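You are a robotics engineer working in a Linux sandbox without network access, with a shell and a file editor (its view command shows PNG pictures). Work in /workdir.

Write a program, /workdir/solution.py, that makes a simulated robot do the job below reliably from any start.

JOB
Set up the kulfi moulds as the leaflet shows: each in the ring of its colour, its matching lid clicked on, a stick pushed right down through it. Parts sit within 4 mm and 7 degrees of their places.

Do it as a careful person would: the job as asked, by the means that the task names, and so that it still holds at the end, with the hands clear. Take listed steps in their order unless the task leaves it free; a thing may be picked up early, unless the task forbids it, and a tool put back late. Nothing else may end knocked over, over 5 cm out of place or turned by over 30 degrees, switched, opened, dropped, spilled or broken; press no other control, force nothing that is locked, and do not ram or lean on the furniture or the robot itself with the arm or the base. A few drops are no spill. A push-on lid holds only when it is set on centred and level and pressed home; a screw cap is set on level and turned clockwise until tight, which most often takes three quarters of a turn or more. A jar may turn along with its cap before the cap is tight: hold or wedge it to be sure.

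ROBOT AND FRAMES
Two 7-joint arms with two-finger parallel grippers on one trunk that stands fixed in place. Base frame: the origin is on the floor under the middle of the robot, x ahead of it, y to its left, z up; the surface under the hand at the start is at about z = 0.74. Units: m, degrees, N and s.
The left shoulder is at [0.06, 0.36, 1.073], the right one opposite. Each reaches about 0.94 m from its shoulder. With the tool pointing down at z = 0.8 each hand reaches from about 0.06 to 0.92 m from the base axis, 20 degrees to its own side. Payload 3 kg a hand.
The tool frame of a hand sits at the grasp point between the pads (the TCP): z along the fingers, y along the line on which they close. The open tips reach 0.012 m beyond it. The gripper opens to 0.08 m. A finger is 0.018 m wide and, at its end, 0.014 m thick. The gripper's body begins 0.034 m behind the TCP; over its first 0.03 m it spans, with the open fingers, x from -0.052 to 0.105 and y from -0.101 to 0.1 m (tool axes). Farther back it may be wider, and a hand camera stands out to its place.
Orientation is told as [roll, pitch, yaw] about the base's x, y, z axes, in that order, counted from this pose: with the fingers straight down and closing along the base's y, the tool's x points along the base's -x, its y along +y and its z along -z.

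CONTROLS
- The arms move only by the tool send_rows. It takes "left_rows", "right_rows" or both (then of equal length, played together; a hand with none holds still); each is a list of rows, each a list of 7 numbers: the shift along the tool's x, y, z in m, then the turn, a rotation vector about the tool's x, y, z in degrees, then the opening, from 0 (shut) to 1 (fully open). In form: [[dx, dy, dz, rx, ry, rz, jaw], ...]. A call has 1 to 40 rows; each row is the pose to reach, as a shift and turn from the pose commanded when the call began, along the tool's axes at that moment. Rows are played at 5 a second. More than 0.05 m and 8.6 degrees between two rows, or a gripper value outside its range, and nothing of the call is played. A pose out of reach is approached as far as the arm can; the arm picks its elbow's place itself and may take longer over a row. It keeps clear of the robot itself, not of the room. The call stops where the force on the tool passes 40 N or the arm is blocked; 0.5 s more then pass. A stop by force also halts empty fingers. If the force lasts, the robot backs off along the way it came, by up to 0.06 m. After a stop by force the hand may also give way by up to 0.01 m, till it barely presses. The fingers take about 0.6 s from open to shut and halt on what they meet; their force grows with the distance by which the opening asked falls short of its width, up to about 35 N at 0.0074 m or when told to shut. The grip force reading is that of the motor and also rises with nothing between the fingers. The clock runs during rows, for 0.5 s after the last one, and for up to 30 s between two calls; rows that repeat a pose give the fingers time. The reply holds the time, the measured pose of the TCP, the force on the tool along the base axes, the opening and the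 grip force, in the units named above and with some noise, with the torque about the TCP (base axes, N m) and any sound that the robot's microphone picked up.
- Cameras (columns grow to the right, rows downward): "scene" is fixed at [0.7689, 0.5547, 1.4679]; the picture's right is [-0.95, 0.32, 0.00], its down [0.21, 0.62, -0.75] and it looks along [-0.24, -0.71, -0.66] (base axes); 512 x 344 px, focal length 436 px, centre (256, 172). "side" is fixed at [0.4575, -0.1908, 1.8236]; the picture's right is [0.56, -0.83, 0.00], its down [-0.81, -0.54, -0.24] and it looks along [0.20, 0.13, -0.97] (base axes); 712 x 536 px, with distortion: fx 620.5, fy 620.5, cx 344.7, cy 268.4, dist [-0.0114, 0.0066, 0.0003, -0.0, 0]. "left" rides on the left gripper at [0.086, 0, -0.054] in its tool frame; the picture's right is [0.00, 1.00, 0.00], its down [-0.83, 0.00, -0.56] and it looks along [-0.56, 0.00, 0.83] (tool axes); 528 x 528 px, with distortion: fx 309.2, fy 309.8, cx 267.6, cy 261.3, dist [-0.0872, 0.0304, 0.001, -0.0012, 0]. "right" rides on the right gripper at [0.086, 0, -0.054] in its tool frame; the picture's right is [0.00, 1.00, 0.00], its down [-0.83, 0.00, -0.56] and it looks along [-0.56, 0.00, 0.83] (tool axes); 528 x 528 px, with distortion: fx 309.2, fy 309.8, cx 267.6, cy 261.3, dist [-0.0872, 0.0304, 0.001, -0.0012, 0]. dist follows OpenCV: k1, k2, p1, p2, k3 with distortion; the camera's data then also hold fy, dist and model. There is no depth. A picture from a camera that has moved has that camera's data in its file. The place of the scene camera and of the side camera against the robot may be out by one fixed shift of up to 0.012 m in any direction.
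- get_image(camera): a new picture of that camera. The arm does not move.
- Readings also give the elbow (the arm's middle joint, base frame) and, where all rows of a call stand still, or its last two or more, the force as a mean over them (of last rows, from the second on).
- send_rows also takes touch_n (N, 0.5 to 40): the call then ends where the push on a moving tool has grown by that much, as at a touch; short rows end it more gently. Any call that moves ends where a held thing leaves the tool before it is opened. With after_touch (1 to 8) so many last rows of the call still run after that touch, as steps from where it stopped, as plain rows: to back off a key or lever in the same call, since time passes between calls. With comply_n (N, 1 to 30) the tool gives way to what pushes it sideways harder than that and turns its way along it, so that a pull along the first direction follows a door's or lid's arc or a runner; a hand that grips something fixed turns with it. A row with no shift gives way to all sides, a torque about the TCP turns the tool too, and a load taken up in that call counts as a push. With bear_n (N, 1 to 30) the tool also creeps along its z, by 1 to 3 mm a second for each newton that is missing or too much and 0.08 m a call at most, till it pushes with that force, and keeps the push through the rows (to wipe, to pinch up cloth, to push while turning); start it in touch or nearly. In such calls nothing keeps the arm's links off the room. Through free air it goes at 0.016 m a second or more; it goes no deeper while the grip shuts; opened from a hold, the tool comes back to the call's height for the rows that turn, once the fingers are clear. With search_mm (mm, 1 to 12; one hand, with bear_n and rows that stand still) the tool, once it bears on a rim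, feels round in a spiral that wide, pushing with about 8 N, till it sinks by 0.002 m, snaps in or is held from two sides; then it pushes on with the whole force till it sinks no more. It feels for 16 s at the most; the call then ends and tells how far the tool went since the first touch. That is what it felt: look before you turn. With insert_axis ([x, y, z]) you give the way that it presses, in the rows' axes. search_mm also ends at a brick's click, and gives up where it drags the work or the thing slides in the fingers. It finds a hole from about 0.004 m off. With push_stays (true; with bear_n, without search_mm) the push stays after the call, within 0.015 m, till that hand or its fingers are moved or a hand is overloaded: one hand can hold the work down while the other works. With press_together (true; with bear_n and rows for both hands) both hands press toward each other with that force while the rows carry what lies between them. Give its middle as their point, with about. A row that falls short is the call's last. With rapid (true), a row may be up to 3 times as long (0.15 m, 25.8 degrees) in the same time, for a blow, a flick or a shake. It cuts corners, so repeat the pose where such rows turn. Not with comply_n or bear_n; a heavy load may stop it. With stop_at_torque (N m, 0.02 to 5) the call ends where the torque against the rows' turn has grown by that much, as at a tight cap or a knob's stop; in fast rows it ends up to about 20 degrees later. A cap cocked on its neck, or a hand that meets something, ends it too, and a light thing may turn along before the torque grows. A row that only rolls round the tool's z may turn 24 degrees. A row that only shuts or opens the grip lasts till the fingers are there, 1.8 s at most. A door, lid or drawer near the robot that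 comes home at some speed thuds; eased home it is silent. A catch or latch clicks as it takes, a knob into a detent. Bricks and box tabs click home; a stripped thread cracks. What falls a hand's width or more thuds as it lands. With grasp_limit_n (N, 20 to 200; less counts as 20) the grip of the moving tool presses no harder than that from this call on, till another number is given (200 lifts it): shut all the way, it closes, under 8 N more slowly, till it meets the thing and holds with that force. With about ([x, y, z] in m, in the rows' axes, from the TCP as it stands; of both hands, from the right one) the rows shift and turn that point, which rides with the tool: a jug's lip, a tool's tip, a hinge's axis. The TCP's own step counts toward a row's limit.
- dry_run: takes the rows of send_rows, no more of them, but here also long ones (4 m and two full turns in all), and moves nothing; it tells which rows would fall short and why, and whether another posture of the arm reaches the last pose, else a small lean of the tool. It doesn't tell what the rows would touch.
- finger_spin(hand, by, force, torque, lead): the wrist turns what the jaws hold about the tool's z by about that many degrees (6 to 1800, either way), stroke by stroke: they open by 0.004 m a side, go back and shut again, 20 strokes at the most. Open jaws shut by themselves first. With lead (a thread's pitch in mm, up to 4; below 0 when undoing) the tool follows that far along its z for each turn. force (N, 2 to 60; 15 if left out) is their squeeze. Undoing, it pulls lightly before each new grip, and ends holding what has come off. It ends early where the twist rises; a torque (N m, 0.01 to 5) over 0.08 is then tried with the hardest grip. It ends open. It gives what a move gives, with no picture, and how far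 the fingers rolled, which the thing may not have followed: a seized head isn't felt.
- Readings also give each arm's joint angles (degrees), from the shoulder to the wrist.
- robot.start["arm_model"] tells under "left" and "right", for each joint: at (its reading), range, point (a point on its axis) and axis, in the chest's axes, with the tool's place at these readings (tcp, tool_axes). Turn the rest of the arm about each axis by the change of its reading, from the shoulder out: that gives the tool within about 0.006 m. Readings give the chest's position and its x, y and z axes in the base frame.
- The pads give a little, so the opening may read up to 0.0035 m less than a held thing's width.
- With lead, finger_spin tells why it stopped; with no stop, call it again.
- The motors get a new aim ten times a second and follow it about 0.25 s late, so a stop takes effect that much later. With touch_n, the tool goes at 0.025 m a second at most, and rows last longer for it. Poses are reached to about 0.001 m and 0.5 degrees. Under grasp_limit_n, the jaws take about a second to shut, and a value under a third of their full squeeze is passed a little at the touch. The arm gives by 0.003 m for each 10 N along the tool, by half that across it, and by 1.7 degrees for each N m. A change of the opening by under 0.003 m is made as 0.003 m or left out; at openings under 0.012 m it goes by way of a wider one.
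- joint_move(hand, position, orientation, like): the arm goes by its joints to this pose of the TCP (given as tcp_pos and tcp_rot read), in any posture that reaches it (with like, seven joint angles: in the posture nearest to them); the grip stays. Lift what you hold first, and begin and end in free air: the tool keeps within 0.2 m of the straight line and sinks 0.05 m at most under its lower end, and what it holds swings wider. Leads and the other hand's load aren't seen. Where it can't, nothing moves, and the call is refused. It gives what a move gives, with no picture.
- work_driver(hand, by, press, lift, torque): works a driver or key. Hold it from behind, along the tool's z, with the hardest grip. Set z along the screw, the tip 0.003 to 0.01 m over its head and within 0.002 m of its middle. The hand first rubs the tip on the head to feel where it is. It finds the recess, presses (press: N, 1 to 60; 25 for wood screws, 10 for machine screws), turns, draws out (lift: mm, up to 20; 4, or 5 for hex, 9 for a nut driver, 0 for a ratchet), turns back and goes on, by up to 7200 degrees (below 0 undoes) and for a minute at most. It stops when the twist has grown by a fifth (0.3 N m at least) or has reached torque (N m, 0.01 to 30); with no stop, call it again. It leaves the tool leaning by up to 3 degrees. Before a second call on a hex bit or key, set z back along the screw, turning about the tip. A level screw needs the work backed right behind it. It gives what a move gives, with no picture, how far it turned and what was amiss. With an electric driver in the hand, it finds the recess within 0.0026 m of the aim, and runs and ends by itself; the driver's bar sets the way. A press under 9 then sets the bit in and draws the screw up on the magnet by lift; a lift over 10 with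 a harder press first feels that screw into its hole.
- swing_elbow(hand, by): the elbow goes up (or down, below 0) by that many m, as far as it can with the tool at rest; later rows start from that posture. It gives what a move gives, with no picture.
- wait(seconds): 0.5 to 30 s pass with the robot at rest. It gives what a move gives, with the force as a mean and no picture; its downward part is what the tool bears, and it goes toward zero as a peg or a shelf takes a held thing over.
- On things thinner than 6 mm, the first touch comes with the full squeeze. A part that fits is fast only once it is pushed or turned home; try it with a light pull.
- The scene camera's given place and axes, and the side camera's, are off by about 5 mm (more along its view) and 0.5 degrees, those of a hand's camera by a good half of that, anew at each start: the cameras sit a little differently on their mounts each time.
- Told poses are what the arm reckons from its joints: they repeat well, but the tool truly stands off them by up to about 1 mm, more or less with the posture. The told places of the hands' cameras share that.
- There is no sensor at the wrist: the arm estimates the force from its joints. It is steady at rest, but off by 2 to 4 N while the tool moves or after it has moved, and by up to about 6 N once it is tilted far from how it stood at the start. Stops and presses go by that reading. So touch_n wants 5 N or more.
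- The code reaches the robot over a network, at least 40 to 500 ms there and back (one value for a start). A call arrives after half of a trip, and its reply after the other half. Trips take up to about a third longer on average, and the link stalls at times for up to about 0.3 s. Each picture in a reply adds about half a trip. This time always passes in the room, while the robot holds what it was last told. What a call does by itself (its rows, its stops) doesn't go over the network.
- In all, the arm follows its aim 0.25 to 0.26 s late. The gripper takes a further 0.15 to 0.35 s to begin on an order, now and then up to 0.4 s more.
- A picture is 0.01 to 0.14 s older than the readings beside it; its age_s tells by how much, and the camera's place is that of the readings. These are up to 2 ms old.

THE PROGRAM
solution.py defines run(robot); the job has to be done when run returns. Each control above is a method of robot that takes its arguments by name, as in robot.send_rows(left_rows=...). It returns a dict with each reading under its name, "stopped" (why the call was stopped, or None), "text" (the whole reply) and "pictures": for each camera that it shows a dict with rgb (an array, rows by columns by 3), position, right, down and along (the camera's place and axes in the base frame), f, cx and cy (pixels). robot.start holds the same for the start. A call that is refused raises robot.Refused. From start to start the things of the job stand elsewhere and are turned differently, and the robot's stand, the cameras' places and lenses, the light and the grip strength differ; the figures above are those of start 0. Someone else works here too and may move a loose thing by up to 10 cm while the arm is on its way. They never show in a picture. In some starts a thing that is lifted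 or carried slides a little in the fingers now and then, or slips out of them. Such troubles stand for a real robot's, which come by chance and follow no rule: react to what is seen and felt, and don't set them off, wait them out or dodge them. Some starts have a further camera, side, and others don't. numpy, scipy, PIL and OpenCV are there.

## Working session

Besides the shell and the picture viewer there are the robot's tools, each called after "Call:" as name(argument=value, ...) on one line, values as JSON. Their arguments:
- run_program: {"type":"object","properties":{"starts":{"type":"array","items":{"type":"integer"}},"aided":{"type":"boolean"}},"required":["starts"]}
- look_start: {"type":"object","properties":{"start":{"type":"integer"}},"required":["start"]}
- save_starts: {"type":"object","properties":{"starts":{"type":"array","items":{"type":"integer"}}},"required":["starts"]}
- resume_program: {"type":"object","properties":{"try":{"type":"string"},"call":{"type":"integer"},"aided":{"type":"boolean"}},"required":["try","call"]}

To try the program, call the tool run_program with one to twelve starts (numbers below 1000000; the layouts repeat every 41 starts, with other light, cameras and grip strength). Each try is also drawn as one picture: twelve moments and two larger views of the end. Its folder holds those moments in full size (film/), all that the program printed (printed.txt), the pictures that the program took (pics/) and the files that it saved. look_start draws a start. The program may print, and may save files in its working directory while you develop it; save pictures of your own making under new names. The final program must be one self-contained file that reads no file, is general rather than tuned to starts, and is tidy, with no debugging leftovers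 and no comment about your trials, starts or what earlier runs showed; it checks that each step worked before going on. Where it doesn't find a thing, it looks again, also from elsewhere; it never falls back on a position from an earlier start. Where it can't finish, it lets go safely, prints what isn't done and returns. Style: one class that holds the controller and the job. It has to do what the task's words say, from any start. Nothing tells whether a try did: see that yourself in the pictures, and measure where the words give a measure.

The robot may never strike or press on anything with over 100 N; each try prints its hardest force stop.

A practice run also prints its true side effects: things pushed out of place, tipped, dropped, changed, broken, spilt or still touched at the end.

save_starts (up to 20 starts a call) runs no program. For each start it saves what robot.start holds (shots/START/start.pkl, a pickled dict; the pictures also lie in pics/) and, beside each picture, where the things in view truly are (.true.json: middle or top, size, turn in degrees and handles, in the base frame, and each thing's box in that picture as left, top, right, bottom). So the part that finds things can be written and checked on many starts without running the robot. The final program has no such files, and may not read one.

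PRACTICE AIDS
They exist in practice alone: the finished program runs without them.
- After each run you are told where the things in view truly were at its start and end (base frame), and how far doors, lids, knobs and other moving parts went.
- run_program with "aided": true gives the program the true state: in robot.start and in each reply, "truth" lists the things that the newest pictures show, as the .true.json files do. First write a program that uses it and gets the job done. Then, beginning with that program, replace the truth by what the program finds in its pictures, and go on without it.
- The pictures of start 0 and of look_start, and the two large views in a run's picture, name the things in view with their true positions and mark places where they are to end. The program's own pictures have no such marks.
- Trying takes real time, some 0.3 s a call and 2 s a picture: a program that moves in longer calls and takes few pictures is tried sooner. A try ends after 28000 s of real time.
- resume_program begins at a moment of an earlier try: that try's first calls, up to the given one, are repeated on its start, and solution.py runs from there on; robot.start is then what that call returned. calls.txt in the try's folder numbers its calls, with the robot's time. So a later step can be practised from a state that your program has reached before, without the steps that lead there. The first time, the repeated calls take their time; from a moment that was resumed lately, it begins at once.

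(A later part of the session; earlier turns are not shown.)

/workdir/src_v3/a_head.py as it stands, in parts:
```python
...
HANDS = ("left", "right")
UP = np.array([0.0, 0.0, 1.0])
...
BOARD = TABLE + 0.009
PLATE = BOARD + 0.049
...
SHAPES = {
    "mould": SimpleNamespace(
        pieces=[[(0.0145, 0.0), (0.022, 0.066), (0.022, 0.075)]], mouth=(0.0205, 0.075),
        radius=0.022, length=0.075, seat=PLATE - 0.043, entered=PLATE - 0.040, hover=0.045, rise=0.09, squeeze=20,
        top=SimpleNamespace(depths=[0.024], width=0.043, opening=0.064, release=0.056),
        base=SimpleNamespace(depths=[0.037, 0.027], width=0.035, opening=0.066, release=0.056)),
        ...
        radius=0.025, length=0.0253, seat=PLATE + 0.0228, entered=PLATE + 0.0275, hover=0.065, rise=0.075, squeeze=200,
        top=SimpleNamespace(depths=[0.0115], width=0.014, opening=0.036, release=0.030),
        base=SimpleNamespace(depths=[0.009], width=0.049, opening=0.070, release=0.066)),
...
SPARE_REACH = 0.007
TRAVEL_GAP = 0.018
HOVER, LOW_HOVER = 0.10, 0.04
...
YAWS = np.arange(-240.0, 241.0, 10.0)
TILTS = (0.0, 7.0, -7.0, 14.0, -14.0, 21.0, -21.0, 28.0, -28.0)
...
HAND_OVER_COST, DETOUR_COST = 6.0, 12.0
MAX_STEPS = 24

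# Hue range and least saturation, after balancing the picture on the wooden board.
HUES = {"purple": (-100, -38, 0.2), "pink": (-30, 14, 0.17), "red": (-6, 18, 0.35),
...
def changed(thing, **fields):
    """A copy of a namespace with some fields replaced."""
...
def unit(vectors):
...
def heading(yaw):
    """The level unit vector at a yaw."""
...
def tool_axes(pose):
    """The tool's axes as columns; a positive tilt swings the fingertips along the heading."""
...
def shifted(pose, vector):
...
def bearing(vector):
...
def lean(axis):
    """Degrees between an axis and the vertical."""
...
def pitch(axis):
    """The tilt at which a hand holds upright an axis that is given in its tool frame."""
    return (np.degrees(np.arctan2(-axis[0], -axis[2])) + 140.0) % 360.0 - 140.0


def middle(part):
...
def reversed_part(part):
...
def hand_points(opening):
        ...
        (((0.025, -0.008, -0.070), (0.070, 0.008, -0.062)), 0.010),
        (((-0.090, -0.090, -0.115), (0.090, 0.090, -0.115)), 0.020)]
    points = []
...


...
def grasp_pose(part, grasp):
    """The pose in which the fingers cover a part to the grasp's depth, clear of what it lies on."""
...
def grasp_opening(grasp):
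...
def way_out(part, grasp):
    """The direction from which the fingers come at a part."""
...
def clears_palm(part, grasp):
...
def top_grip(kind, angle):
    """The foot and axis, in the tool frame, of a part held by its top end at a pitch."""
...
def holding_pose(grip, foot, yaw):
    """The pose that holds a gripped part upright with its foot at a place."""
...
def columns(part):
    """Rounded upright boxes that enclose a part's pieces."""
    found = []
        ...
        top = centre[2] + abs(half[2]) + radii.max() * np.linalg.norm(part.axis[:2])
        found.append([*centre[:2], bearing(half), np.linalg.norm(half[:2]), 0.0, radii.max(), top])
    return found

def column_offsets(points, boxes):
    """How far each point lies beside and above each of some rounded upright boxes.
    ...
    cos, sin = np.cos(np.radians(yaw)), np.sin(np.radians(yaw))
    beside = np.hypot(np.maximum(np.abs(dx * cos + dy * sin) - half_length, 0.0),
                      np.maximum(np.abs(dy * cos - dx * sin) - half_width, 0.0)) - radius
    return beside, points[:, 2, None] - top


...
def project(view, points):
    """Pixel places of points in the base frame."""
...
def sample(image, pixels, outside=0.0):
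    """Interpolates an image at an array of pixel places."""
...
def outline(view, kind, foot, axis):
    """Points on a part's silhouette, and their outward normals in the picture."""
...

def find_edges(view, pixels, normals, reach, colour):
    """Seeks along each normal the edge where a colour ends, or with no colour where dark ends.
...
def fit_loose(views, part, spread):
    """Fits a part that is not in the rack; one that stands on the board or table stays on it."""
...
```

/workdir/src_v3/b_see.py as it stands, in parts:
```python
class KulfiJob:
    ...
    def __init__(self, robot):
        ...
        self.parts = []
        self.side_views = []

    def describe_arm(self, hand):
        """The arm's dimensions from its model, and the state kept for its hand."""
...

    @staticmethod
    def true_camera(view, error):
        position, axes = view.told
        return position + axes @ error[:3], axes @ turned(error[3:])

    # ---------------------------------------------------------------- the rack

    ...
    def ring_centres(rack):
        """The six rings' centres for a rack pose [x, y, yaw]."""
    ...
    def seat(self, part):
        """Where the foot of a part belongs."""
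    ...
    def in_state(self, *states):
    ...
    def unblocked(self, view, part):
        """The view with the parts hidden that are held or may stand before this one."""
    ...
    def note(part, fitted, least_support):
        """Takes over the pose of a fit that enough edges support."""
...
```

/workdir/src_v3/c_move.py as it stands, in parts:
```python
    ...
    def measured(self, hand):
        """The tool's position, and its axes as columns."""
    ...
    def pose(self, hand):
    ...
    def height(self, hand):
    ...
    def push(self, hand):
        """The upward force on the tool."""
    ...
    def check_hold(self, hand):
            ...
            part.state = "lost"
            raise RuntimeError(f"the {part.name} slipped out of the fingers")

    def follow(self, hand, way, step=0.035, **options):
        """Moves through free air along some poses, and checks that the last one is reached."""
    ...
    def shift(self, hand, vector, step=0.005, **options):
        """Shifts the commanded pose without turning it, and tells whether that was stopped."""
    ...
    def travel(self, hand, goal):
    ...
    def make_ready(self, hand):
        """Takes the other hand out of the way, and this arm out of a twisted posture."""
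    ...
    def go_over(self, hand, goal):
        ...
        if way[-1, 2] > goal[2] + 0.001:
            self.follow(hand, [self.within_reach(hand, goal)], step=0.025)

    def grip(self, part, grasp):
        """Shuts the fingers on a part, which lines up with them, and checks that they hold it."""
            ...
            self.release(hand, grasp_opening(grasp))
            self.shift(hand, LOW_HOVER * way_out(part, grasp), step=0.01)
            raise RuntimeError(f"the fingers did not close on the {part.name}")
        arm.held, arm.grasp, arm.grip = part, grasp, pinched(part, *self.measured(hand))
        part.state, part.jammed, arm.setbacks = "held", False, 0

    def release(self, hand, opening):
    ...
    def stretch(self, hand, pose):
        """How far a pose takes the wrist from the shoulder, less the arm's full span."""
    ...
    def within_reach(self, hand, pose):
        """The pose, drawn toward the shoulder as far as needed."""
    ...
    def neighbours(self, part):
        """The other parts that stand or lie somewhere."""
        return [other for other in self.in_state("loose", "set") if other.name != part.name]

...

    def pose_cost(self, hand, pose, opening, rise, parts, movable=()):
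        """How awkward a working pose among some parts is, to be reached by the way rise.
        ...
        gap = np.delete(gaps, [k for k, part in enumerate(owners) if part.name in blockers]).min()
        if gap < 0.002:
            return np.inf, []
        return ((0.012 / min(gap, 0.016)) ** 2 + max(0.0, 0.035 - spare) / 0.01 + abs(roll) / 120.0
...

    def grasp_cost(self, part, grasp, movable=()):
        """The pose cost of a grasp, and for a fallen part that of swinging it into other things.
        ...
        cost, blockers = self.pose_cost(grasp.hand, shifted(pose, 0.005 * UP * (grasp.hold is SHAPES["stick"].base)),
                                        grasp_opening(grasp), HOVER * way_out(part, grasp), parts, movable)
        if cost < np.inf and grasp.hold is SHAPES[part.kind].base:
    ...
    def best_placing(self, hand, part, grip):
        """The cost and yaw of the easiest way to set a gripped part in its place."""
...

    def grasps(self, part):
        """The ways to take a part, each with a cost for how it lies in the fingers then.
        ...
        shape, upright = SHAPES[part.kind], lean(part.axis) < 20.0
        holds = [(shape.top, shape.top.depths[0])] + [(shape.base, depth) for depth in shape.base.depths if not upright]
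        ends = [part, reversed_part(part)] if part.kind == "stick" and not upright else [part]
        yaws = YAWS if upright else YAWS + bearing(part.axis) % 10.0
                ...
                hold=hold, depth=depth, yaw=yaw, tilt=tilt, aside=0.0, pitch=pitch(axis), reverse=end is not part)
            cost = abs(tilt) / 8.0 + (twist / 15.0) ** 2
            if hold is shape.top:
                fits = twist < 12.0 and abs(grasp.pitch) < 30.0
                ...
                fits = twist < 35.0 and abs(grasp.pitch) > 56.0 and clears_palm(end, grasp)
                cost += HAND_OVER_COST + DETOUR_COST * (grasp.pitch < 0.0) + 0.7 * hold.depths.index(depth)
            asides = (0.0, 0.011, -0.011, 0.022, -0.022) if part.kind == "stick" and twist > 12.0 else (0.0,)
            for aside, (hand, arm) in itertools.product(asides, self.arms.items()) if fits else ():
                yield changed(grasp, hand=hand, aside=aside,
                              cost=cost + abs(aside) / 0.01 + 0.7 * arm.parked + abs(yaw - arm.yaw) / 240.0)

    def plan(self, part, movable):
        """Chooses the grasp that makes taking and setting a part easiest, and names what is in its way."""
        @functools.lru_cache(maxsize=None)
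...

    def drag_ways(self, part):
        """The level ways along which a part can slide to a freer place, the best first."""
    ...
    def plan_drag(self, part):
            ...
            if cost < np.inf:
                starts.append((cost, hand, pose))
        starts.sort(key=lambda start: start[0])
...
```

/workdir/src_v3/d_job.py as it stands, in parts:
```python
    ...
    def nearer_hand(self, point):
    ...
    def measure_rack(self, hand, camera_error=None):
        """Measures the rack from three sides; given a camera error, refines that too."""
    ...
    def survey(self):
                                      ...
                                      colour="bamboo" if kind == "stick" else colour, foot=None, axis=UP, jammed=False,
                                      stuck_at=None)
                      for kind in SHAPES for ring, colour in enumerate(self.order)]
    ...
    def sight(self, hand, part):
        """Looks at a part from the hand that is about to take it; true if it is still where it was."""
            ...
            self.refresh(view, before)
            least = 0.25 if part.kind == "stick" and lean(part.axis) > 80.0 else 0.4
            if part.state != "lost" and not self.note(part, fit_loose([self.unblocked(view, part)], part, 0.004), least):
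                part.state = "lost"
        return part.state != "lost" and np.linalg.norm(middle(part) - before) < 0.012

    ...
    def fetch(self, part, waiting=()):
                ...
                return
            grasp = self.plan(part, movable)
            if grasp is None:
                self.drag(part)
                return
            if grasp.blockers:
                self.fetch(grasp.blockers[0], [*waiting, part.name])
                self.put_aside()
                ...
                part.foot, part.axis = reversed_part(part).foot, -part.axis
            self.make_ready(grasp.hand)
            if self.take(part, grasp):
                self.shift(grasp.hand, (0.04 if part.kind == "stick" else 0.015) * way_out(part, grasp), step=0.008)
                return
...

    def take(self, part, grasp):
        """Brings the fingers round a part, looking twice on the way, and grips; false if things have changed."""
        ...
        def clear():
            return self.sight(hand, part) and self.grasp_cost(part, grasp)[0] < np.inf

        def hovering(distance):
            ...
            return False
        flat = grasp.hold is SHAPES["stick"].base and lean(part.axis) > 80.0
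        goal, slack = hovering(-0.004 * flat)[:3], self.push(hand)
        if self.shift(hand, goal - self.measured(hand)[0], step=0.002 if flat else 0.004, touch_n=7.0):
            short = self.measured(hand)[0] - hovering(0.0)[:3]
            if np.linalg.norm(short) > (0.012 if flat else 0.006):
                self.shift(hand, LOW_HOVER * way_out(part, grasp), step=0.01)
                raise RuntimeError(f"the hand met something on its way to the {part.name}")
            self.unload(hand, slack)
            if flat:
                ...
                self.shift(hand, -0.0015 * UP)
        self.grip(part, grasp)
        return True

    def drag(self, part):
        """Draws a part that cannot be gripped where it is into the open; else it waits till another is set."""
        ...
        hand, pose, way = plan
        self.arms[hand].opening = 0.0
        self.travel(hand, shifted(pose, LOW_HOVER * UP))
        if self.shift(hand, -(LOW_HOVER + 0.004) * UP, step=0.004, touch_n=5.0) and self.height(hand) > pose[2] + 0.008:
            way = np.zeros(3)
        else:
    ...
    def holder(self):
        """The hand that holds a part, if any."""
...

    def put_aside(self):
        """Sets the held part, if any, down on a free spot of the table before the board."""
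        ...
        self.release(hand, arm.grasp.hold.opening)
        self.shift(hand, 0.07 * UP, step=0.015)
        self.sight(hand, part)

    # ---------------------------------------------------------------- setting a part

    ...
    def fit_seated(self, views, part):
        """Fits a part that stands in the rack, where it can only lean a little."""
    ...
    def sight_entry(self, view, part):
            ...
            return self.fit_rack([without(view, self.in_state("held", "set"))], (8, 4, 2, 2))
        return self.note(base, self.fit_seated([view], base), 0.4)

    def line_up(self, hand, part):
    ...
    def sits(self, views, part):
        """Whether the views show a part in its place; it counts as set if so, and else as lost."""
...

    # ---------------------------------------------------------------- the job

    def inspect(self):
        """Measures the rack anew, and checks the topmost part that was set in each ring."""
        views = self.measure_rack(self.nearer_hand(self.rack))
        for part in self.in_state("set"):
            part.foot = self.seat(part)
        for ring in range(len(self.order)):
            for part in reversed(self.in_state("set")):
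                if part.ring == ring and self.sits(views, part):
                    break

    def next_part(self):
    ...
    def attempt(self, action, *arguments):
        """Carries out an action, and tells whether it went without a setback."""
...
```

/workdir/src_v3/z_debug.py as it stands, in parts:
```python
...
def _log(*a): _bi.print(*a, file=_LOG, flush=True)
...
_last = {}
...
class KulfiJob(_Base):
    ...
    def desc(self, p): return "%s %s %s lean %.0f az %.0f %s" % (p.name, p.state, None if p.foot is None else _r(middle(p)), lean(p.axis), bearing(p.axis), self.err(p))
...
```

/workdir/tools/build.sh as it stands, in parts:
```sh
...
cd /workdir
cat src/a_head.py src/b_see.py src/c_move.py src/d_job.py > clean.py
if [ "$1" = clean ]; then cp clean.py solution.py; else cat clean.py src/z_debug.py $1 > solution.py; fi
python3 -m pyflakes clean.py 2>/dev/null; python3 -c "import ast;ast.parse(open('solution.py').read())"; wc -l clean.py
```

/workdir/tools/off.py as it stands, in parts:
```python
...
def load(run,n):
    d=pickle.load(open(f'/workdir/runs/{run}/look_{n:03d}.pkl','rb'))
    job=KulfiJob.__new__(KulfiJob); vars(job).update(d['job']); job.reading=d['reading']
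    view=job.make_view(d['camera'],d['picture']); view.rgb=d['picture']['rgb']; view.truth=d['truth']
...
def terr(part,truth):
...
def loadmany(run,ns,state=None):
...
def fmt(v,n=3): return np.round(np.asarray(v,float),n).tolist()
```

```bash
cd /workdir; python3 - <<'E'
import re
def sub(path, old, new, count=1):
    s=open(path).read()
    assert s.count(old)>=1, (path, old[:60])
    assert count!=1 or s.count(old)==1, ('many', path, old[:60])
    open(path,'w').write(s.replace(old,new))
A,B,C,D=['src/'+n for n in ('a_head.py','b_see.py','c_move.py','d_job.py')]
# 1 pitch range
sub(A,"+ 140.0) % 360.0 - 140.0","+ 175.0) % 360.0 - 175.0")
# 2 signed distance
sub(A,'''    beside = np.hypot(np.maximum(np.abs(dx * cos + dy * sin) - half_length, 0.0),
                      np.maximum(np.abs(dy * cos - dx * sin) - half_width, 0.0)) - radius
    return beside, points[:, 2, None] - top
''','''    along, across = np.abs(dx * cos + dy * sin) - half_length, np.abs(dy * cos - dx * sin) - half_width
    beside = np.hypot(np.maximum(along, 0.0), np.maximum(across, 0.0)) + np.minimum(np.maximum(along, across), 0.0)
    return beside - radius, points[:, 2, None] - top
''')
# 6 thin columns
sub(A,'''    """Rounded upright boxes that enclose a part's pieces."""''',
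      '''    """Rounded upright boxes that enclose a part's pieces, and are too thick to pass between the hand's points."""''')
sub(A,"0.0, radii.max(), top])","0.0, max(radii.max(), 0.0055), top])")
sub(A,"(0.090, 0.090, -0.115)), 0.020)]","(0.090, 0.090, -0.115)), 0.010)]")
sub(A,"top=SimpleNamespace(depths=[0.0115],","top=SimpleNamespace(depths=[0.0115, 0.006],")
sub(A,'''def find_edges(''','''def shown_share(view, part):
    """How much of a part's outline is not hidden in a view."""
    pixels = project(view, outline(view, part.kind, part.foot, part.axis)[0])
    return np.mean(sample(view.hidden, pixels, outside=1.0) < 0.1)


def find_edges(''')
# descents
sub(C,"self.follow(hand, [self.within_reach(hand, goal)], step=0.025)","self.follow(hand, [self.within_reach(hand, goal)], step=0.015)")
sub(C,'''        """The other parts that stand or lie somewhere."""
        return [other for other in self.in_state("loose", "set") if other.name != part.name]''',
'''        """The other parts that stand or lie somewhere, and are not set in one ring with this one."""
        return [other for other in self.in_state("loose", "set") if other.name != part.name
                and not (other.state == part.state == "set" and other.ring == part.ring)]''')
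sub(C,'''            self.shift(hand, LOW_HOVER * way_out(part, grasp), step=0.01)
            raise RuntimeError(f"the fingers did not close on the {part.name}")
''','''            self.back_off(part, grasp, f"the fingers did not close on the {part.name}")
''')
sub(C,'''        part.state, part.jammed, arm.setbacks = "held", False, 0
''','''        part.state, part.jammed, part.tried, arm.setbacks = "held", False, [], 0

    def back_off(self, part, grasp, reason):
        """Gives up a grasp; a loose part has to be looked for anew."""
        if part.state == "loose":
            part.state = "lost"
        self.shift(grasp.hand, LOW_HOVER * way_out(part, grasp), step=0.01)
        raise RuntimeError(reason)
''')
sub(C,'''    def grasps(self, part):''','''    @staticmethod
    def misgiving(part, hand, yaw, tilt):
        """A cost for each time that a part was approached in much this way."""
        return 2.0 * sum(way[0] == hand and abs(way[1] - yaw) < 15.0 and abs(way[2] - tilt) < 10.0 for way in part.tried)

    def grasps(self, part):''')
sub(C,'''        holds = [(shape.top, shape.top.depths[0])] + [(shape.base, depth) for depth in shape.base.depths if not upright]
''','''        holds = ([(shape.top, depth) for depth in shape.top.depths[:2 if part.state == "set" else 1]]
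                 + [(shape.base, depth) for depth in shape.base.depths if not upright])
        hands = [hand for hand in HANDS if not self.arms[hand].held]
''')
sub(C,'''            cost = abs(tilt) / 8.0 + (twist / 15.0) ** 2
''','''            cost = abs(tilt) / 8.0 + (twist / 15.0) ** 2 + 0.7 * hold.depths.index(depth)
''')
sub(C," + DETOUR_COST * (grasp.pitch < 0.0) + 0.7 * hold.depths.index(depth)"," + DETOUR_COST * (grasp.pitch < 0.0)")
sub(C,'''            for aside, (hand, arm) in itertools.product(asides, self.arms.items()) if fits else ():
                yield changed(grasp, hand=hand, aside=aside,
                              cost=cost + abs(aside) / 0.01 + 0.7 * arm.parked + abs(yaw - arm.yaw) / 240.0)
''','''            for aside, hand in itertools.product(asides, hands) if fits else ():
                effort = 0.7 * self.arms[hand].parked + abs(yaw - self.arms[hand].yaw) / 240.0
                yield changed(grasp, hand=hand, aside=aside,
                              cost=cost + abs(aside) / 0.01 + effort + self.misgiving(part, hand, yaw, tilt))
''')
sub(C,'''                starts.append((cost, hand, pose))''','''                starts.append((cost + self.misgiving(part, hand, yaw, tilt), hand, pose))''')
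sub(D,"stuck_at=None)","stuck_at=None, tried=[])")
sub(D,'''            least = 0.25 if part.kind == "stick" and lean(part.axis) > 80.0 else 0.4
            if part.state != "lost" and not self.note(part, fit_loose([self.unblocked(view, part)], part, 0.004), least):
                part.state = "lost"
''','''            view = self.unblocked(view, part)
            least = 0.25 if part.kind == "stick" and lean(part.axis) > 80.0 else 0.4
            if (part.state != "lost" and shown_share(view, part) > 0.15
                    and not self.note(part, fit_loose([view], part, 0.004), least)):
                part.state = "lost"
''')
sub(D,'''            grasp = self.plan(part, movable)
            if grasp is None:
                self.drag(part)
                return
''','''            grasp = self.plan(part, movable)
            if grasp is None:
                if not self.swap_stick(part):
                    self.drag(part)
                return
''')
sub(D,'''            self.make_ready(grasp.hand)
            if self.take(part, grasp):''','''            self.make_ready(grasp.hand)
            part.tried.append((grasp.hand, grasp.yaw, grasp.tilt))
            if self.take(part, grasp):''')
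sub(D,'''    def take(self, part, grasp):''','''    def swap_stick(self, part):
        """Leaves a stick that cannot be gripped for the last ring, if one that still stands can stand in for it."""
        spares = [other for other in self.in_state("loose")
                  if other.kind == part.kind == "stick" and other.ring > part.ring and lean(other.axis) < 20.0]
        for first, second in zip([part] + spares, spares):
            first.foot, first.axis, second.foot, second.axis = second.foot, second.axis, first.foot, first.axis
        return bool(spares)

    def take(self, part, grasp):''')
sub(D,'''        flat = grasp.hold is SHAPES["stick"].base and lean(part.axis) > 80.0
        goal, slack = hovering(-0.004 * flat)[:3], self.push(hand)
        if self.shift(hand, goal - self.measured(hand)[0], step=0.002 if flat else 0.004, touch_n=7.0):
            short = self.measured(hand)[0] - hovering(0.0)[:3]
            if np.linalg.norm(short) > (0.012 if flat else 0.006):
                self.shift(hand, LOW_HOVER * way_out(part, grasp), step=0.01)
                raise RuntimeError(f"the hand met something on its way to the {part.name}")
''','''        self.close_in(part, grasp)
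        return True

    def close_in(self, part, grasp):
        """Feels the last of the way to a part, and grips it; for a flat stick, the tips go down to what it lies on."""
        hand, goal = grasp.hand, grasp_pose(part, grasp)[:3]
        flat, slack = grasp.hold is SHAPES["stick"].base and lean(part.axis) > 80.0, self.push(hand)
        if self.shift(hand, goal - 0.004 * flat * UP - self.measured(hand)[0], step=0.002 if flat else 0.004, touch_n=7.0):
            short = self.measured(hand)[0] - goal
            if np.linalg.norm(short) > (0.012 if flat else 0.006):
                self.back_off(part, grasp, f"the hand met something on its way to the {part.name}")
''')
sub(D,'''        self.grip(part, grasp)
        return True
''','''        self.grip(part, grasp)
''')
sub(D,'''        self.arms[hand].opening = 0.0
        self.travel(hand, shifted(pose, LOW_HOVER * UP))
        if self.shift(hand, -(LOW_HOVER + 0.004) * UP, step=0.004, touch_n=5.0) and self.height(hand) > pose[2] + 0.008:
''','''        part.tried.append((hand, *pose[3:]))
        self.arms[hand].opening = 0.0
        self.travel(hand, shifted(pose, LOW_HOVER * UP))
        touched = self.shift(hand, -(LOW_HOVER + 0.004) * UP, step=0.004, touch_n=5.0)
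        if touched and self.height(hand) > pose[2] + 0.008 + 0.018 * abs(part.axis[2]):
''')
sub(D,'''        self.shift(hand, 0.07 * UP, step=0.015)
        self.sight(hand, part)
''','''        self.shift(hand, 0.07 * UP, step=0.015)
        if part.kind == "stick" or not upright or not self.sight(hand, part):
            part.state = "lost"
''')
sub(D,'''        return self.note(base, self.fit_seated([view], base), 0.4)
''','''        return self.note(base, self.fit_seated([view], base), 0.4) and lean(base.axis) < ASKEW
''')
sub(A,"MAX_STEPS = 24\n","MAX_STEPS = 24\nASKEW = 4.0\n")
sub(D,'''    # ---------------------------------------------------------------- the job

    def inspect(self):
        """Measures the rack anew, and checks the topmost part that was set in each ring."""
        views = self.measure_rack(self.nearer_hand(self.rack))
        for part in self.in_state("set"):
            part.foot = self.seat(part)
        for ring in range(len(self.order)):
            for part in reversed(self.in_state("set")):
                if part.ring == ring and self.sits(views, part):
                    break
''','''    def stack(self, ring):
        """The parts that are set in a ring, from the bottom up."""
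        return [part for part in self.in_state("set") if part.ring == ring]

    def leans(self, views, ring):
        """Whether the views show a ring's stack askew; its parts get their poses accordingly."""
        stack, centre = self.stack(ring), self.ring_centres(self.rack)[ring]
        for part in stack:
            part.foot, part.axis = self.seat(part), UP
        if not stack:
            return False
        witness = stack[:2][-1]
        axes = [UP] + [unit(UP + 0.2 * heading(yaw)) for yaw in range(0, 360, 45)]
        fitted = max((self.fit_seated(views, changed(witness, foot=centre + (witness.foot[2] - PLATE) * axis, axis=axis))
                      for axis in axes), key=lambda fit: fit.support)
        if fitted.support < 0.45 or lean(fitted.axis) < ASKEW:
            return False
        for part in stack:
            part.foot = fitted.foot + (SHAPES[part.kind].seat - SHAPES[witness.kind].seat) * fitted.axis
            part.axis = fitted.axis
        return True

    def straighten(self, ring):
        """Grips the top of a stack that is askew in its ring, and stands it upright."""
        part = self.stack(ring)[-1]
        grasp = self.plan(part, [])
        if grasp is None:
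            self.put_aside()
            raise RuntimeError(f"no free hand can straighten the {part.name}")
        hand = grasp.hand
        self.arms[hand].opening = grasp_opening(grasp)
        self.travel(hand, shifted(grasp_pose(part, grasp), LOW_HOVER * part.axis))
        try:
            self.close_in(part, grasp)
            self.follow(hand, [holding_pose(self.arms[hand].grip, self.seat(part), grasp.yaw)], step=0.003)
        finally:
            self.release(hand, grasp.hold.release)
            part.state = "set"
            self.shift(hand, 0.07 * UP, step=0.015)

    # ---------------------------------------------------------------- the job

    def inspect(self):
        """Measures the rack anew, straightens what is askew in it, and checks the top of each stack."""
        rings = range(len(self.order))
        for rounds_left in (3, 2, 1, 0):
            views = self.measure_rack(self.nearer_hand(self.rack))
            askew = [ring for ring in rings if self.leans(views, ring)]
            if not askew or not rounds_left:
                break
            for ring in askew:
                self.attempt(self.straighten, ring)
        for ring in rings:
            for part in reversed(self.stack(ring)):
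                if self.sits(views, part):
                    break
''')
sub('src/z_debug.py','''    def put_aside(self):''','''    def leans(self, views, ring):
        _last["best"] = 0; r = super().leans(views, ring)
        if r: _log("LEANS", "support %.2f" % _last["best"], [self.desc(p) for p in self.stack(ring)][:2])
        return r
    def straighten(self, ring):
        _log("STRAIGHTEN", self.stack(ring)[-1].name); super().straighten(ring)
    def swap_stick(self, part):
        r = super().swap_stick(part)
        if r: _log("SWAPPED", part.name)
        return r
    def put_aside(self):''')
E
sed -i 's/ASIDE\\|END/ASIDE\\|LEANS\\|STRAIGHTEN\\|SWAPPED\\|DROPPED\\|END/' tools/summ.sh; tools/build.sh
sed -i "s/    job=KulfiJob.__new__(KulfiJob); vars(job).update(d\['job'\]); job.reading=d\['reading'\]/&\n    for p in job.parts: vars(p).setdefault('tried',[])/" tools/off.py
for r in "014_start17 170" "014_start34 128" "012_start22 120"; do set -- $r; grep -n "look\|RACK" runs/$1/log.txt | awk -v n=$2 '$0 ~ "look "n" " {f=1} f' | head -14 | cut -c1-60 | tr '\n' ';'; echo; done
```

```text
1811 clean.py
962:1199.2  look 170 left;965:1201.8  look 171 left;969:1203.9  look 172 left;980:1225.5  look 173 left;986:1227.2  look 174 left;991:1229.3  look 175 left;1002:1245.2  look 176 left;1006:1248.4  look 177 left;1009:1250.3  look 178 left;1016:1261.7  look 179 left;1022:1263.4  look 180 left;1028:1266.7  look 181 left;1038:1281.3  look 182 left;1042:1284.0  look 183 left;
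624: 839.6  look 128 left;627: 842.1  look 129 left;631: 844.2  look 130 left;642: 866.4  look 131 left;649: 870.8  look 132 left;653: 876.3  look 133 left;657: 881.9  look 134 left;658:RACK left [-0.2, -1.71, 0.01] [-0.18, 0.26, -0.03] rack ;674: 895.0  look 135 left;681: 903.9  look 136 right;683: 907.2  look 137 right;685: 910.5  look 138 right;687: 915.3  look 139 right;689: 918.6  look 140 right;
588: 860.4  look 120 right;591: 863.3  look 121 right;601: 882.8  look 122 right;607: 885.2  look 123 right;613: 890.1  look 124 right;638: 938.6  look 125 left;641: 941.3  look 126 left;648: 954.9  look 127 left;654: 957.4  look 128 left;660: 961.9  look 129 left;670: 979.1  look 130 left;674: 982.5  look 131 left;677: 985.2  look 132 left;684: 998.9  look 133 left;
```

```bash
cd /workdir; cat > tools/t_lean2.py <<'E'
exec(open('/workdir/tools/off.py').read())
for run,ns in (('014_start34',[132,133,134]),('012_start22',[122,123,124]),('014_start30',None),('014_start31',None)):
    if ns is None:
        k=len(glob.glob(f'/workdir/runs/{run}/look_*.pkl')); ns=[k-2,k-1,k]
    job,views=loadmany(run,ns); t=time.time()
    for ring in range(6):
        r=job.leans(views,ring)
        if r:
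            st=job.stack(ring); print(run,ring,[(p.name,fmt(middle(p)),round(lean(p.axis)),fmt(terr(p,views[-1].truth),1) if terr(p,views[-1].truth) is not None else None) for p in st])
            g=job.plan(st[-1],[]); print('   plan',g and (g.hand,g.yaw,g.tilt,g.depth,g.pitch),'holder',job.holder())
    print(run,'%.1fs'%(time.time()-t))
E
python3 tools/t_lean2.py & (timeout 500 python3 tools/t_lean.py 1 14); wait
```

```text
start10 2 rack [0.67, -0.06] d 0.105 y 0.09 lean 36 az 20 ['base l yaw -30 tilt 0 pitch 145 depth 0.025 aside 0.000 rev'] 2s
start11 3 rack [0.62, -0.01] d 0.133 y -0.09 lean 51 az 1 ['base r yaw 179 tilt 21 pitch 72 depth 0.055 aside 0.000'] 2s
014_start34 0 [("green ring's mould", [0.702, -0.179, 0.795], 14, [-0.5, -2.1, -0.5]), ("green ring's lid", [0.702, -0.189, 0.834], 14, [0.8, -1.1, 0.2])]
   plan ('right', np.float64(40.0), 0.0, 0.0115, np.float64(-8.886473913042948)) holder left
014_start34 1.9s
012_start22 1 [("yellow ring's mould", [0.652, 0.041, 0.793], 14, [2.4, 0.4, -1.9]), ("yellow ring's lid", [0.65, 0.032, 0.833], 14, [2.0, -0.1, -2.1]), ("yellow ring's stick", [0.651, 0.035, 0.82], 14, [2.7, -0.1, -1.7])]
   plan ('left', np.float64(40.0), 0.0, 0.027, np.float64(-11.301276887960086)) holder right
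012_start22 1.2s
014_start30 1.5s
014_start31 1.5s
start12 5 rack [0.67, -0.06] d 0.133 y 0.06 lean 52 az -11 ['stuck', 'stuck'] 15s
start13 3 rack [0.67, -0.01] d 0.133 y -0.00 lean 53 az 22 ['stuck', 'stuck'] 15s
start14 4 rack [0.62, 0.04] d 0.133 y 0.08 lean 52 az 15 ['base l yaw -175 tilt 14 pitch 64 depth 0.070 aside -0.022'] 3s
start18 5 rack [0.62, -0.01] d 0.134 y 0.07 lean 52 az -15 ['base l yaw -155 tilt 21 pitch 73 depth 0.055 aside 0.000'] 2s
start19 4 rack [0.62, -0.06] d 0.133 y 0.06 lean 52 az -18 ['base l yaw -172 tilt 14 pitch 66 depth 0.070 aside 0.000'] 4s
start20 1 rack [0.61, 0.04] d 0.134 y -0.06 lean 53 az 19 ['stuck', 'base l yaw -179 tilt 14 pitch 65 depth 0.070 aside -0.011'] 15s
start21 1 rack [0.62, -0.16] d 0.133 y 0.08 lean 55 az -27 ['stuck', 'base r yaw 208 tilt 21 pitch 76 depth 0.055 aside 0.000'] 12s
start10 5 rack [0.67, -0.06] d 0.132 y 0.02 lean 51 az 6 ['stuck', 'stuck'] 16s
start11 2 rack [0.62, -0.01] d 0.133 y 0.03 lean 51 az 1 ['stuck', 'base l yaw -181 tilt 14 pitch -115 depth 0.080 aside 0.000 rev'] 17s
start12 4 rack [0.67, -0.06] d 0.133 y 0.01 lean 53 az -19 ['base r yaw 179 tilt 14 pitch 65 depth 0.070 aside 0.022'] 3s
start13 4 rack [0.67, -0.01] d 0.133 y 0.05 lean 65 az -54 ['stuck', 'stuck'] 13s
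start14 5 rack [0.62, 0.04] d 0.133 y 0.02 lean 52 az 12 ['base l yaw -182 tilt 14 pitch 65 depth 0.070 aside 0.000'] 3s
ok 10 of 14
```

```bash
cd /workdir; for d in runs/0{07,09,10,11,12,14}_*; do [ -f $d/log.txt ] && awk -v d=$(basename $d) '/DROPPED/{last=NR} /SETBACK.*slipped/{ if (NR-last>4 || last==0) {printf "%s: %s | %s\n", d, $0, prev} } {prev=substr($0,1,75)}' $d/log.txt; done | sed "s/ring's //; s/ out of the fingers//; s/SETBACK the //" | cut -c1-150
```

```text
010_start5:  150.9 purple mould slipped |  150.9  send l 10 [0.6719, 0.0615, 0.9223] [-24.6, 0.0] F [0.2, -1.0, -1.3]
010_start8:  437.3 blue lid slipped |  437.3  send r 6 [0.6168, -0.2994, 0.897] [40.0, 0.1] F [-0.7, -1.7, -0.5] 
010_start9:   93.2 yellow mould slipped |   93.2  send l 5 [0.5278, 0.1227, 0.9033] [-40.1, 0.2] F [0.7, -1.2, 1.1] w
010_start9:  418.4 blue lid slipped |  418.4  send r 10 [0.5458, -0.1768, 0.9044] [20.3, -0.0] F [0.6, -0.6, 0.1]
011_start15:  122.5 red mould slipped |  122.5  send l 7 [0.7603, 0.1125, 0.9183] [-40.0, 7.1] F [1.9, -0.3, 1.4] w
011_start16:   60.7 green mould slipped |   60.7  send l 5 [0.6383, 0.3184, 0.9175] [-0.1, 0.2] F [0.9, 0.2, -0.6] w 
011_start19:  565.5 red stick slipped |  565.5  send r 7 [0.7659, -0.079, 0.8991] [40.0, 0.2] F [1.0, 0.8, -3.5] w 
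011_start21:  533.5 purple lid slipped |  533.5  send r 5 [0.6647, -0.4518, 0.8828] [-10.0, 0.0] F [0.5, 0.5, -0.6] 
012_start24:  167.3 yellow mould slipped |  167.3  send r 5 [0.5842, 0.0612, 0.9149] [40.2, -0.0] F [-1.5, -0.4, -0.8]
012_start24: 1225.9 pink stick slipped | 1225.9  send r 7 [0.8146, -0.0985, 0.9] [29.9, 7.0] F [-0.5, 0.0, -1.1] w 0
014_start15:  270.7 green lid slipped |  270.7  send r 5 [0.7067, -0.199, 0.8493] [60.3, 0.2] F [1.2, -0.1, 0.8] w 
014_start17:  635.5 blue lid slipped |  635.5  send r 6 [0.5677, -0.2472, 0.8659] [40.0, 0.2] F [1.4, 0.4, -0.1] w
014_start29:  207.4 blue mould slipped |  207.4  send l 10 [0.6444, 0.019, 0.923] [-33.7, -0.1] F [0.3, 1.0, 0.0] w 
014_start29:  409.0 purple lid slipped |  409.0  send r 8 [0.622, -0.289, 0.9005] [0.0, -0.1] F [2.8, -0.5, 0.2] w 0
014_start29: 1473.9 yellow stick slipped | 1473.9  send r 12 [0.4693, 0.0003, 0.95] [89.8, 48.6] F [0.7, -1.5, 0.6] w 
```

```bash
cd /workdir; cat > tools/t_lean3.py <<'E'
exec(open('/workdir/tools/off.py').read())
rng=np.random.default_rng(int(sys.argv[1])); N=int(sys.argv[2])
runs=['011_start%d'%k for k in (10,11,12,13,14,18,19,20,21)]
def scene(trial):
    run=runs[trial%len(runs)]
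    job,v=load(run,11)
    for p in job.parts:
        if p.kind!='stick': p.foot,p.axis,p.state=job.seat(p),UP,'set'
    sticks=[p for p in job.parts if p.kind=='stick']; part=sticks[5]
    for p in sticks[:5]: p.foot,p.axis,p.state=job.seat(p),UP,'set'
    fx,fy=heading(job.rack[2]),heading(job.rack[2]+90); c=np.array([*job.rack[:2],0.0])
    hold=(np.array([*job.fixtures[0][:2],0])-c)@fx-0.014
    while True:
        d=hold-0.002 if rng.random()<0.9 else rng.uniform(0.1,hold)
        foot=c+fx*d+fy*rng.uniform(-0.1,0.1)+(BOARD+0.002)*UP
        az=np.radians(rng.normal(0,22)); run_=(d-0.071)/np.cos(az)
        ax=unit((-fx*np.cos(az)+fy*np.sin(az))*run_+(PLATE+0.003-foot[2])*UP)
        part.foot,part.axis=foot,ax
        pts=np.linspace(foot,foot+0.125*ax,30)
        moulds=[col for p in job.parts if p.kind=='mould' for col in columns(p)]
        if np.maximum(*column_offsets(pts,moulds)).min()>0.001 and abs((foot+ax*run_/np.linalg.norm(ax[:2])-c)@fy)<0.105: break
    return job,part,'%s rack %s d %.3f y %.2f lean %.0f az %.0f'%(run[4:],fmt(job.rack[:2],2),d,(foot-c)@fy,lean(ax),np.degrees(az))
if __name__=='__main__':
  for trial in range(N):
    job,part,txt=scene(trial)
    g=job.plan(part,[])
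    if g: print(txt,'ok'); continue
    r2=np.random.default_rng(0); found=[]; parts=job.neighbours(part)
    for i in range(12000):
        s=r2.uniform(0.012,0.11); yaw=bearing(part.axis)+r2.uniform(-50,50)+180*r2.integers(-1,3); tilt=r2.uniform(-45,45); aside=r2.uniform(-0.025,0.025)*(r2.random()<0.6)
        zo=r2.uniform(0,0.008); xo=r2.uniform(-0.005,0.005)
        pose=np.array([0,0,0,yaw,tilt]); T=tool_axes(pose); pose[:3]=part.foot+s*part.axis-T@[xo,aside,zo]
        for hand in HANDS:
            if job.stretch(hand,pose)>-SPARE_REACH: continue
            c=job.pose_cost(hand,pose,round(0.016+2*abs(aside),2) if 1 else 0.022,0.04*UP,parts)[0]
            if c<np.inf: found.append((round(c,1),hand[0],round(s,3),round(yaw),round(tilt),round(aside,3),round(zo,3),round(xo,3),round(np.degrees(np.arcsin(abs(part.axis@T[:,1]))))))
    print(txt,'STUCK; feasible',len(found),sorted(found)[:3],flush=True)
E
(timeout 560 python3 tools/t_lean3.py 1 16 > /tmp/a.txt &  timeout 560 python3 tools/t_lean3.py 2 16 > /tmp/b.txt; wait); cat /tmp/a.txt /tmp/b.txt | sed 's/np.float64//g' | cut -c1-260
```

```text
start10 rack [0.67, -0.06] d 0.132 y 0.09 lean 51 az 7 ok
start11 rack [0.62, -0.01] d 0.111 y -0.02 lean 39 az -12 STUCK; feasible 10 [((7.6), 'r', 0.029, 181, 20, -0.021, 0.007, -0.0, 7), ((9.5), 'r', 0.025, 161, 20, 0.0, 0.002, -0.001, 19), ((9.6), 'r', 0.046, 180, 16, 0.0, 0.003, -0.004, 8)]
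start12 rack [0.67, -0.06] d 0.133 y 0.05 lean 51 az -6 STUCK; feasible 4 [((10.0), 'r', 0.055, 173, 4, -0.0, 0.008, -0.005, 10), ((12.2), 'r', 0.029, 208, 0, 0.004, 0.004, 0.002, 17), ((13.0), 'r', 0.056, 6, -4, -0.0, 0.002, 0.0, 0)]
start13 rack [0.67, -0.01] d 0.133 y 0.10 lean 68 az -60 STUCK; feasible 8 [((7.8), 'l', 0.065, -155, 0, -0.0, 0.006, -0.004, 32), ((8.2), 'l', 0.061, -153, 3, -0.0, 0.006, 0.001, 30), ((11.6), 'l', 0.061, -152, 3, 0.0, 0.003, 0.001, 29)]
start14 rack [0.62, 0.04] d 0.133 y 0.08 lean 52 az 15 ok
start18 rack [0.62, -0.01] d 0.134 y 0.07 lean 52 az -15 ok
start19 rack [0.62, -0.06] d 0.133 y 0.05 lean 52 az -11 ok
start20 rack [0.61, 0.04] d 0.134 y 0.06 lean 52 az -11 ok
start21 rack [0.62, -0.16] d 0.133 y 0.07 lean 53 az 20 ok
start10 rack [0.67, -0.06] d 0.132 y 0.02 lean 51 az 6 STUCK; feasible 2 [((15.9), 'r', 0.051, 192, 5, 0.0, 0.007, -0.003, 14), ((36.7), 'r', 0.051, -5, -6, -0.006, 0.003, -0.003, 0)]
start11 rack [0.62, -0.01] d 0.133 y 0.08 lean 56 az -33 ok
start12 rack [0.67, -0.06] d 0.133 y -0.06 lean 54 az -26 ok
start13 rack [0.67, -0.01] d 0.133 y 0.07 lean 52 az -14 STUCK; feasible 8 [((9.5), 'l', 0.064, -178, 2, -0.018, 0.007, -0.002, 10), ((12.3), 'l', 0.036, -140, 9, 0.0, 0.003, -0.003, 20), ((13.4), 'l', 0.05, -184, 8, -0.0, 0.007, -0.0, 14)]
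start14 rack [0.62, 0.04] d 0.133 y -0.02 lean 51 az -2 ok
start18 rack [0.62, -0.01] d 0.134 y -0.02 lean 63 az -50 ok
start19 rack [0.62, -0.06] d 0.133 y 0.06 lean 54 az 27 ok
start10 rack [0.67, -0.06] d 0.132 y -0.06 lean 52 az 19 ok
start11 rack [0.62, -0.01] d 0.133 y 0.08 lean 52 az 9 ok
start12 rack [0.67, -0.06] d 0.133 y 0.08 lean 54 az 24 ok
start13 rack [0.67, -0.01] d 0.133 y 0.03 lean 51 az 6 STUCK; feasible 6 [((9.1), 'l', 0.052, 1, -7, -0.0, 0.006, -0.003, 6), ((9.7), 'l', 0.06, -2, -7, 0.0, 0.007, 0.004, 4), ((16.7), 'l', 0.06, 2, -2, -0.0, 0.003, 0.0, 7)]
start14 rack [0.62, 0.04] d 0.133 y 0.02 lean 54 az -25 ok
start18 rack [0.62, -0.01] d 0.134 y 0.07 lean 54 az -23 ok
start19 rack [0.62, -0.06] d 0.133 y -0.00 lean 54 az 26 ok
start20 rack [0.61, 0.04] d 0.108 y 0.04 lean 37 az 8 STUCK; feasible 8 [((10.5), 'l', 0.035, 8, -21, -0.0, 0.006, 0.001, 9), ((11.1), 'l', 0.029, 9, -25, -0.0, 0.005, -0.001, 10), ((14.8), 'l', 0.044, 2, -4, -0.0, 0.001, 0.004, 6)]
start21 rack [0.62, -0.16] d 0.133 y -0.03 lean 51 az -5 ok
start10 rack [0.67, -0.06] d 0.132 y -0.07 lean 52 az -15 ok
start11 rack [0.62, -0.01] d 0.133 y -0.04 lean 56 az -35 ok
start12 rack [0.67, -0.06] d 0.133 y 0.08 lean 53 az 20 ok
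start13 rack [0.67, -0.01] d 0.133 y -0.02 lean 51 az -4 STUCK; feasible 4 [((8.2), 'r', 0.055, 171, 4, -0.0, 0.008, -0.005, 10), ((12.1), 'r', 0.056, 3, -4, -0.0, 0.002, 0.0, 0), ((22.1), 'r', 0.052, 181, 8, 0.0, 0.004, 0.003, 2)]
start14 rack [0.62, 0.04] d 0.133 y 0.06 lean 52 az -15 ok
start18 rack [0.62, -0.01] d 0.134 y 0.08 lean 53 az 16 ok
start19 rack [0.62, -0.06] d 0.133 y 0.00 lean 53 az -19 ok
```

```bash
cd /workdir; python3 - <<'E'
def sub(path, old, new):
    s=open(path).read()
    assert s.count(old)==1, (s.count(old), path, old[:60])
    open(path,'w').write(s.replace(old,new))
A,B,C,D=['src/'+n for n in ('a_head.py','b_see.py','c_move.py','d_job.py')]
s=open(C).read()
i=s.index('    def grasps(self, part):'); j=s.index('    def drag_ways(self, part):')
s=s[:i]+'''    def grasps(self, part, scatter):
        """The ways to take a part, on a grid or scattered round it, each with a cost for how it lies in the fingers.

        Fingers that shut aslant on a stick may do so aside of it, and so sweep it out into the open.
        """
        shape, upright = SHAPES[part.kind], lean(part.axis) < 20.0
        holds = ([(shape.top, rank) for rank in range(len(shape.top.depths) if part.state == "set" else 1)]
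                 + [(shape.base, rank) for rank in range(len(shape.base.depths)) if not upright])
        hands = [hand for hand in HANDS if not self.arms[hand].held]
        ends = [part, reversed_part(part)] if part.kind == "stick" and not upright else [part]
        yaws = YAWS if upright else YAWS + bearing(part.axis) % 10.0
        for (hold, rank), end, yaw, tilt in itertools.product(holds, ends, yaws, TILTS):
            slide, yaw, tilt = [0.0, yaw, tilt] + scatter * self.chance.uniform(-1.0, 1.0, 3) * [0.06, 5.0, 3.5]
            axis = end.axis @ tool_axes([0.0, 0.0, 0.0, yaw, tilt])
            grasp = SimpleNamespace(hold=hold, depth=hold.depths[rank], yaw=yaw, tilt=tilt, aside=0.0,
                                    pitch=pitch(axis), reverse=end is not part)
            twist = np.degrees(np.arcsin(abs(axis[1])))
            cost = abs(tilt) / 8.0 + (twist / 15.0) ** 2 + 0.7 * rank
            if hold is shape.top:
                fits = twist < 12.0 and abs(grasp.pitch) < 30.0
                cost += 2.0 * np.sin(np.radians(yaw - self.holder_yaw)) ** 4 * (part.kind == "stick")
            else:
                grasp.depth += slide * shape.length
                fits = twist < 35.0 and abs(grasp.pitch) > 56.0 and clears_palm(end, grasp)
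                cost += HAND_OVER_COST + DETOUR_COST * (grasp.pitch < 0.0)
            asides = (0.0, 0.011, -0.011, 0.022, -0.022) if part.kind == "stick" and twist > 12.0 else (0.0,)
            for aside, hand in itertools.product(asides, hands) if fits else ():
                effort = 0.7 * self.arms[hand].parked + abs(yaw - self.arms[hand].yaw) / 240.0
                yield changed(grasp, hand=hand, aside=aside,
                              cost=cost + abs(aside) / 0.01 + effort + self.misgiving(part, hand, yaw, tilt))

    def plan(self, part, movable, scatter=0.0):
        """Chooses the grasp that makes taking and setting a part easiest, and names what is in its way."""
        @functools.lru_cache(maxsize=None)
        def placing(hand, angle):
            return min(self.best_placing(hand, part, top_grip(part.kind, angle))[0], DETOUR_COST)

        best, least = None, np.inf
        for grasp in sorted(self.grasps(part, scatter), key=lambda grasp: grasp.cost):
            if grasp.cost + 1.0 > least:
                break
            cost, blockers = self.grasp_cost(reversed_part(part) if grasp.reverse else part, grasp, movable)
            cost += grasp.cost
            if cost < least and grasp.hold is SHAPES[part.kind].top:
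                cost += placing(grasp.hand, round(grasp.pitch / 3.5) * 3.5)
            if cost < least:
                best, least = changed(grasp, blockers=blockers), cost
        return best

    def plan_closely(self, part, movable):
        """Tries grasps between those of the grid, for a part in a tight place."""
        return next(filter(None, (self.plan(part, movable, scatter=1.0) for _ in range(6))), None)

'''+s[j:]
open(C,'w').write(s)
sub(B,"        self.side_views = []\n","        self.side_views = []\n        self.chance = np.random.default_rng(0)\n")
sub(C,"def pose_cost(self, hand, pose, opening, rise, parts, movable=()):","def pose_cost(self, hand, pose, opening, rise, parts, movable=(), least_gap=LEAST_GAP):")
sub(C,"        if gap < 0.002:\n","        if gap < least_gap:\n")
sub(C,"def grasp_cost(self, part, grasp, movable=()):","def grasp_cost(self, part, grasp, movable=(), least_gap=LEAST_GAP):")
sub(C,"HOVER * way_out(part, grasp), parts, movable)","HOVER * way_out(part, grasp), parts, movable, least_gap)")
sub(A,"TRAVEL_GAP = 0.018","TRAVEL_GAP, LEAST_GAP = 0.018, 0.002")
sub(D,"self.grasp_cost(part, grasp)[0] < np.inf","self.grasp_cost(part, grasp, least_gap=LEAST_GAP / 2.0)[0] < np.inf")
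sub(D,'''            if grasp is None:
                if not self.swap_stick(part):
                    self.drag(part)
                return
''','''            if grasp is None and self.swap_stick(part):
                return
            grasp = grasp or self.plan_closely(part, movable)
            if grasp is None:
                self.drag(part)
                return
''')
sub(D,"        grasp = self.plan(part, [])\n","        grasp = self.plan(part, []) or self.plan_closely(part, [])\n")
sub('src/z_debug.py',"def plan(self, part, movable):\n        t = _time.time(); g = super().plan(part, movable)","def plan(self, part, movable, scatter=0.0):\n        t = _time.time(); g = super().plan(part, movable, scatter)")
sub('tools/off.py',"    for p in job.parts: vars(p).setdefault('tried',[])","    for p in job.parts: vars(p).setdefault('tried',[])\n    job.chance=np.random.default_rng(0)")
s=open('tools/t_lean3.py').read()
i=s.index("    r2=np.random")
s=s[:i]+'''    t=time.time(); g=job.plan_closely(part,[])
    print(txt,'CLOSELY',g and (g.hand,round(g.yaw),round(g.tilt),round(g.depth,3),g.aside,round(g.pitch),g.reverse),'%.0fs'%(time.time()-t),flush=True)
'''
open('tools/t_lean4.py','w').write(s)
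E
tools/build.sh; (timeout 560 python3 tools/t_lean4.py 1 24 > /tmp/a.txt &  timeout 560 python3 tools/t_lean4.py 2 24 > /tmp/b.txt; wait); cat /tmp/a.txt /tmp/b.txt | grep -v " ok$" | cut -c1-260; cat /tmp/a.txt /tmp/b.txt | wc -l
```

```text
1821 clean.py
start11 rack [0.62, -0.01] d 0.111 y -0.02 lean 39 az -12 CLOSELY ('left', -133, 0, np.float64(0.018), 0.022, -146, True) 30s
start12 rack [0.67, -0.06] d 0.133 y 0.05 lean 51 az -6 CLOSELY None 35s
start13 rack [0.67, -0.01] d 0.133 y 0.10 lean 68 az -60 CLOSELY None 33s
start10 rack [0.67, -0.06] d 0.132 y 0.02 lean 51 az 6 CLOSELY None 37s
start13 rack [0.67, -0.01] d 0.133 y 0.07 lean 52 az -14 CLOSELY None 37s
start21 rack [0.62, -0.16] d 0.133 y 0.05 lean 65 az -54 CLOSELY None 35s
start10 rack [0.67, -0.06] d 0.132 y 0.02 lean 51 az 12 CLOSELY None 38s
start18 rack [0.62, -0.01] d 0.127 y -0.03 lean 48 az -3 CLOSELY ('right', 181, 21, np.float64(0.086), 0.0, -111, True) 31s
start13 rack [0.67, -0.01] d 0.133 y 0.03 lean 51 az 6 CLOSELY None 36s
start20 rack [0.61, 0.04] d 0.108 y 0.04 lean 37 az 8 CLOSELY ('left', -43, 1, np.float64(0.018), 0.022, 149, True) 4s
start13 rack [0.67, -0.01] d 0.133 y -0.02 lean 51 az -4 CLOSELY None 35s
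start12 rack [0.67, -0.06] d 0.133 y -0.04 lean 60 az 43 CLOSELY ('right', 173, 11, np.float64(0.086), 0.022, -114, True) 6s
48
```

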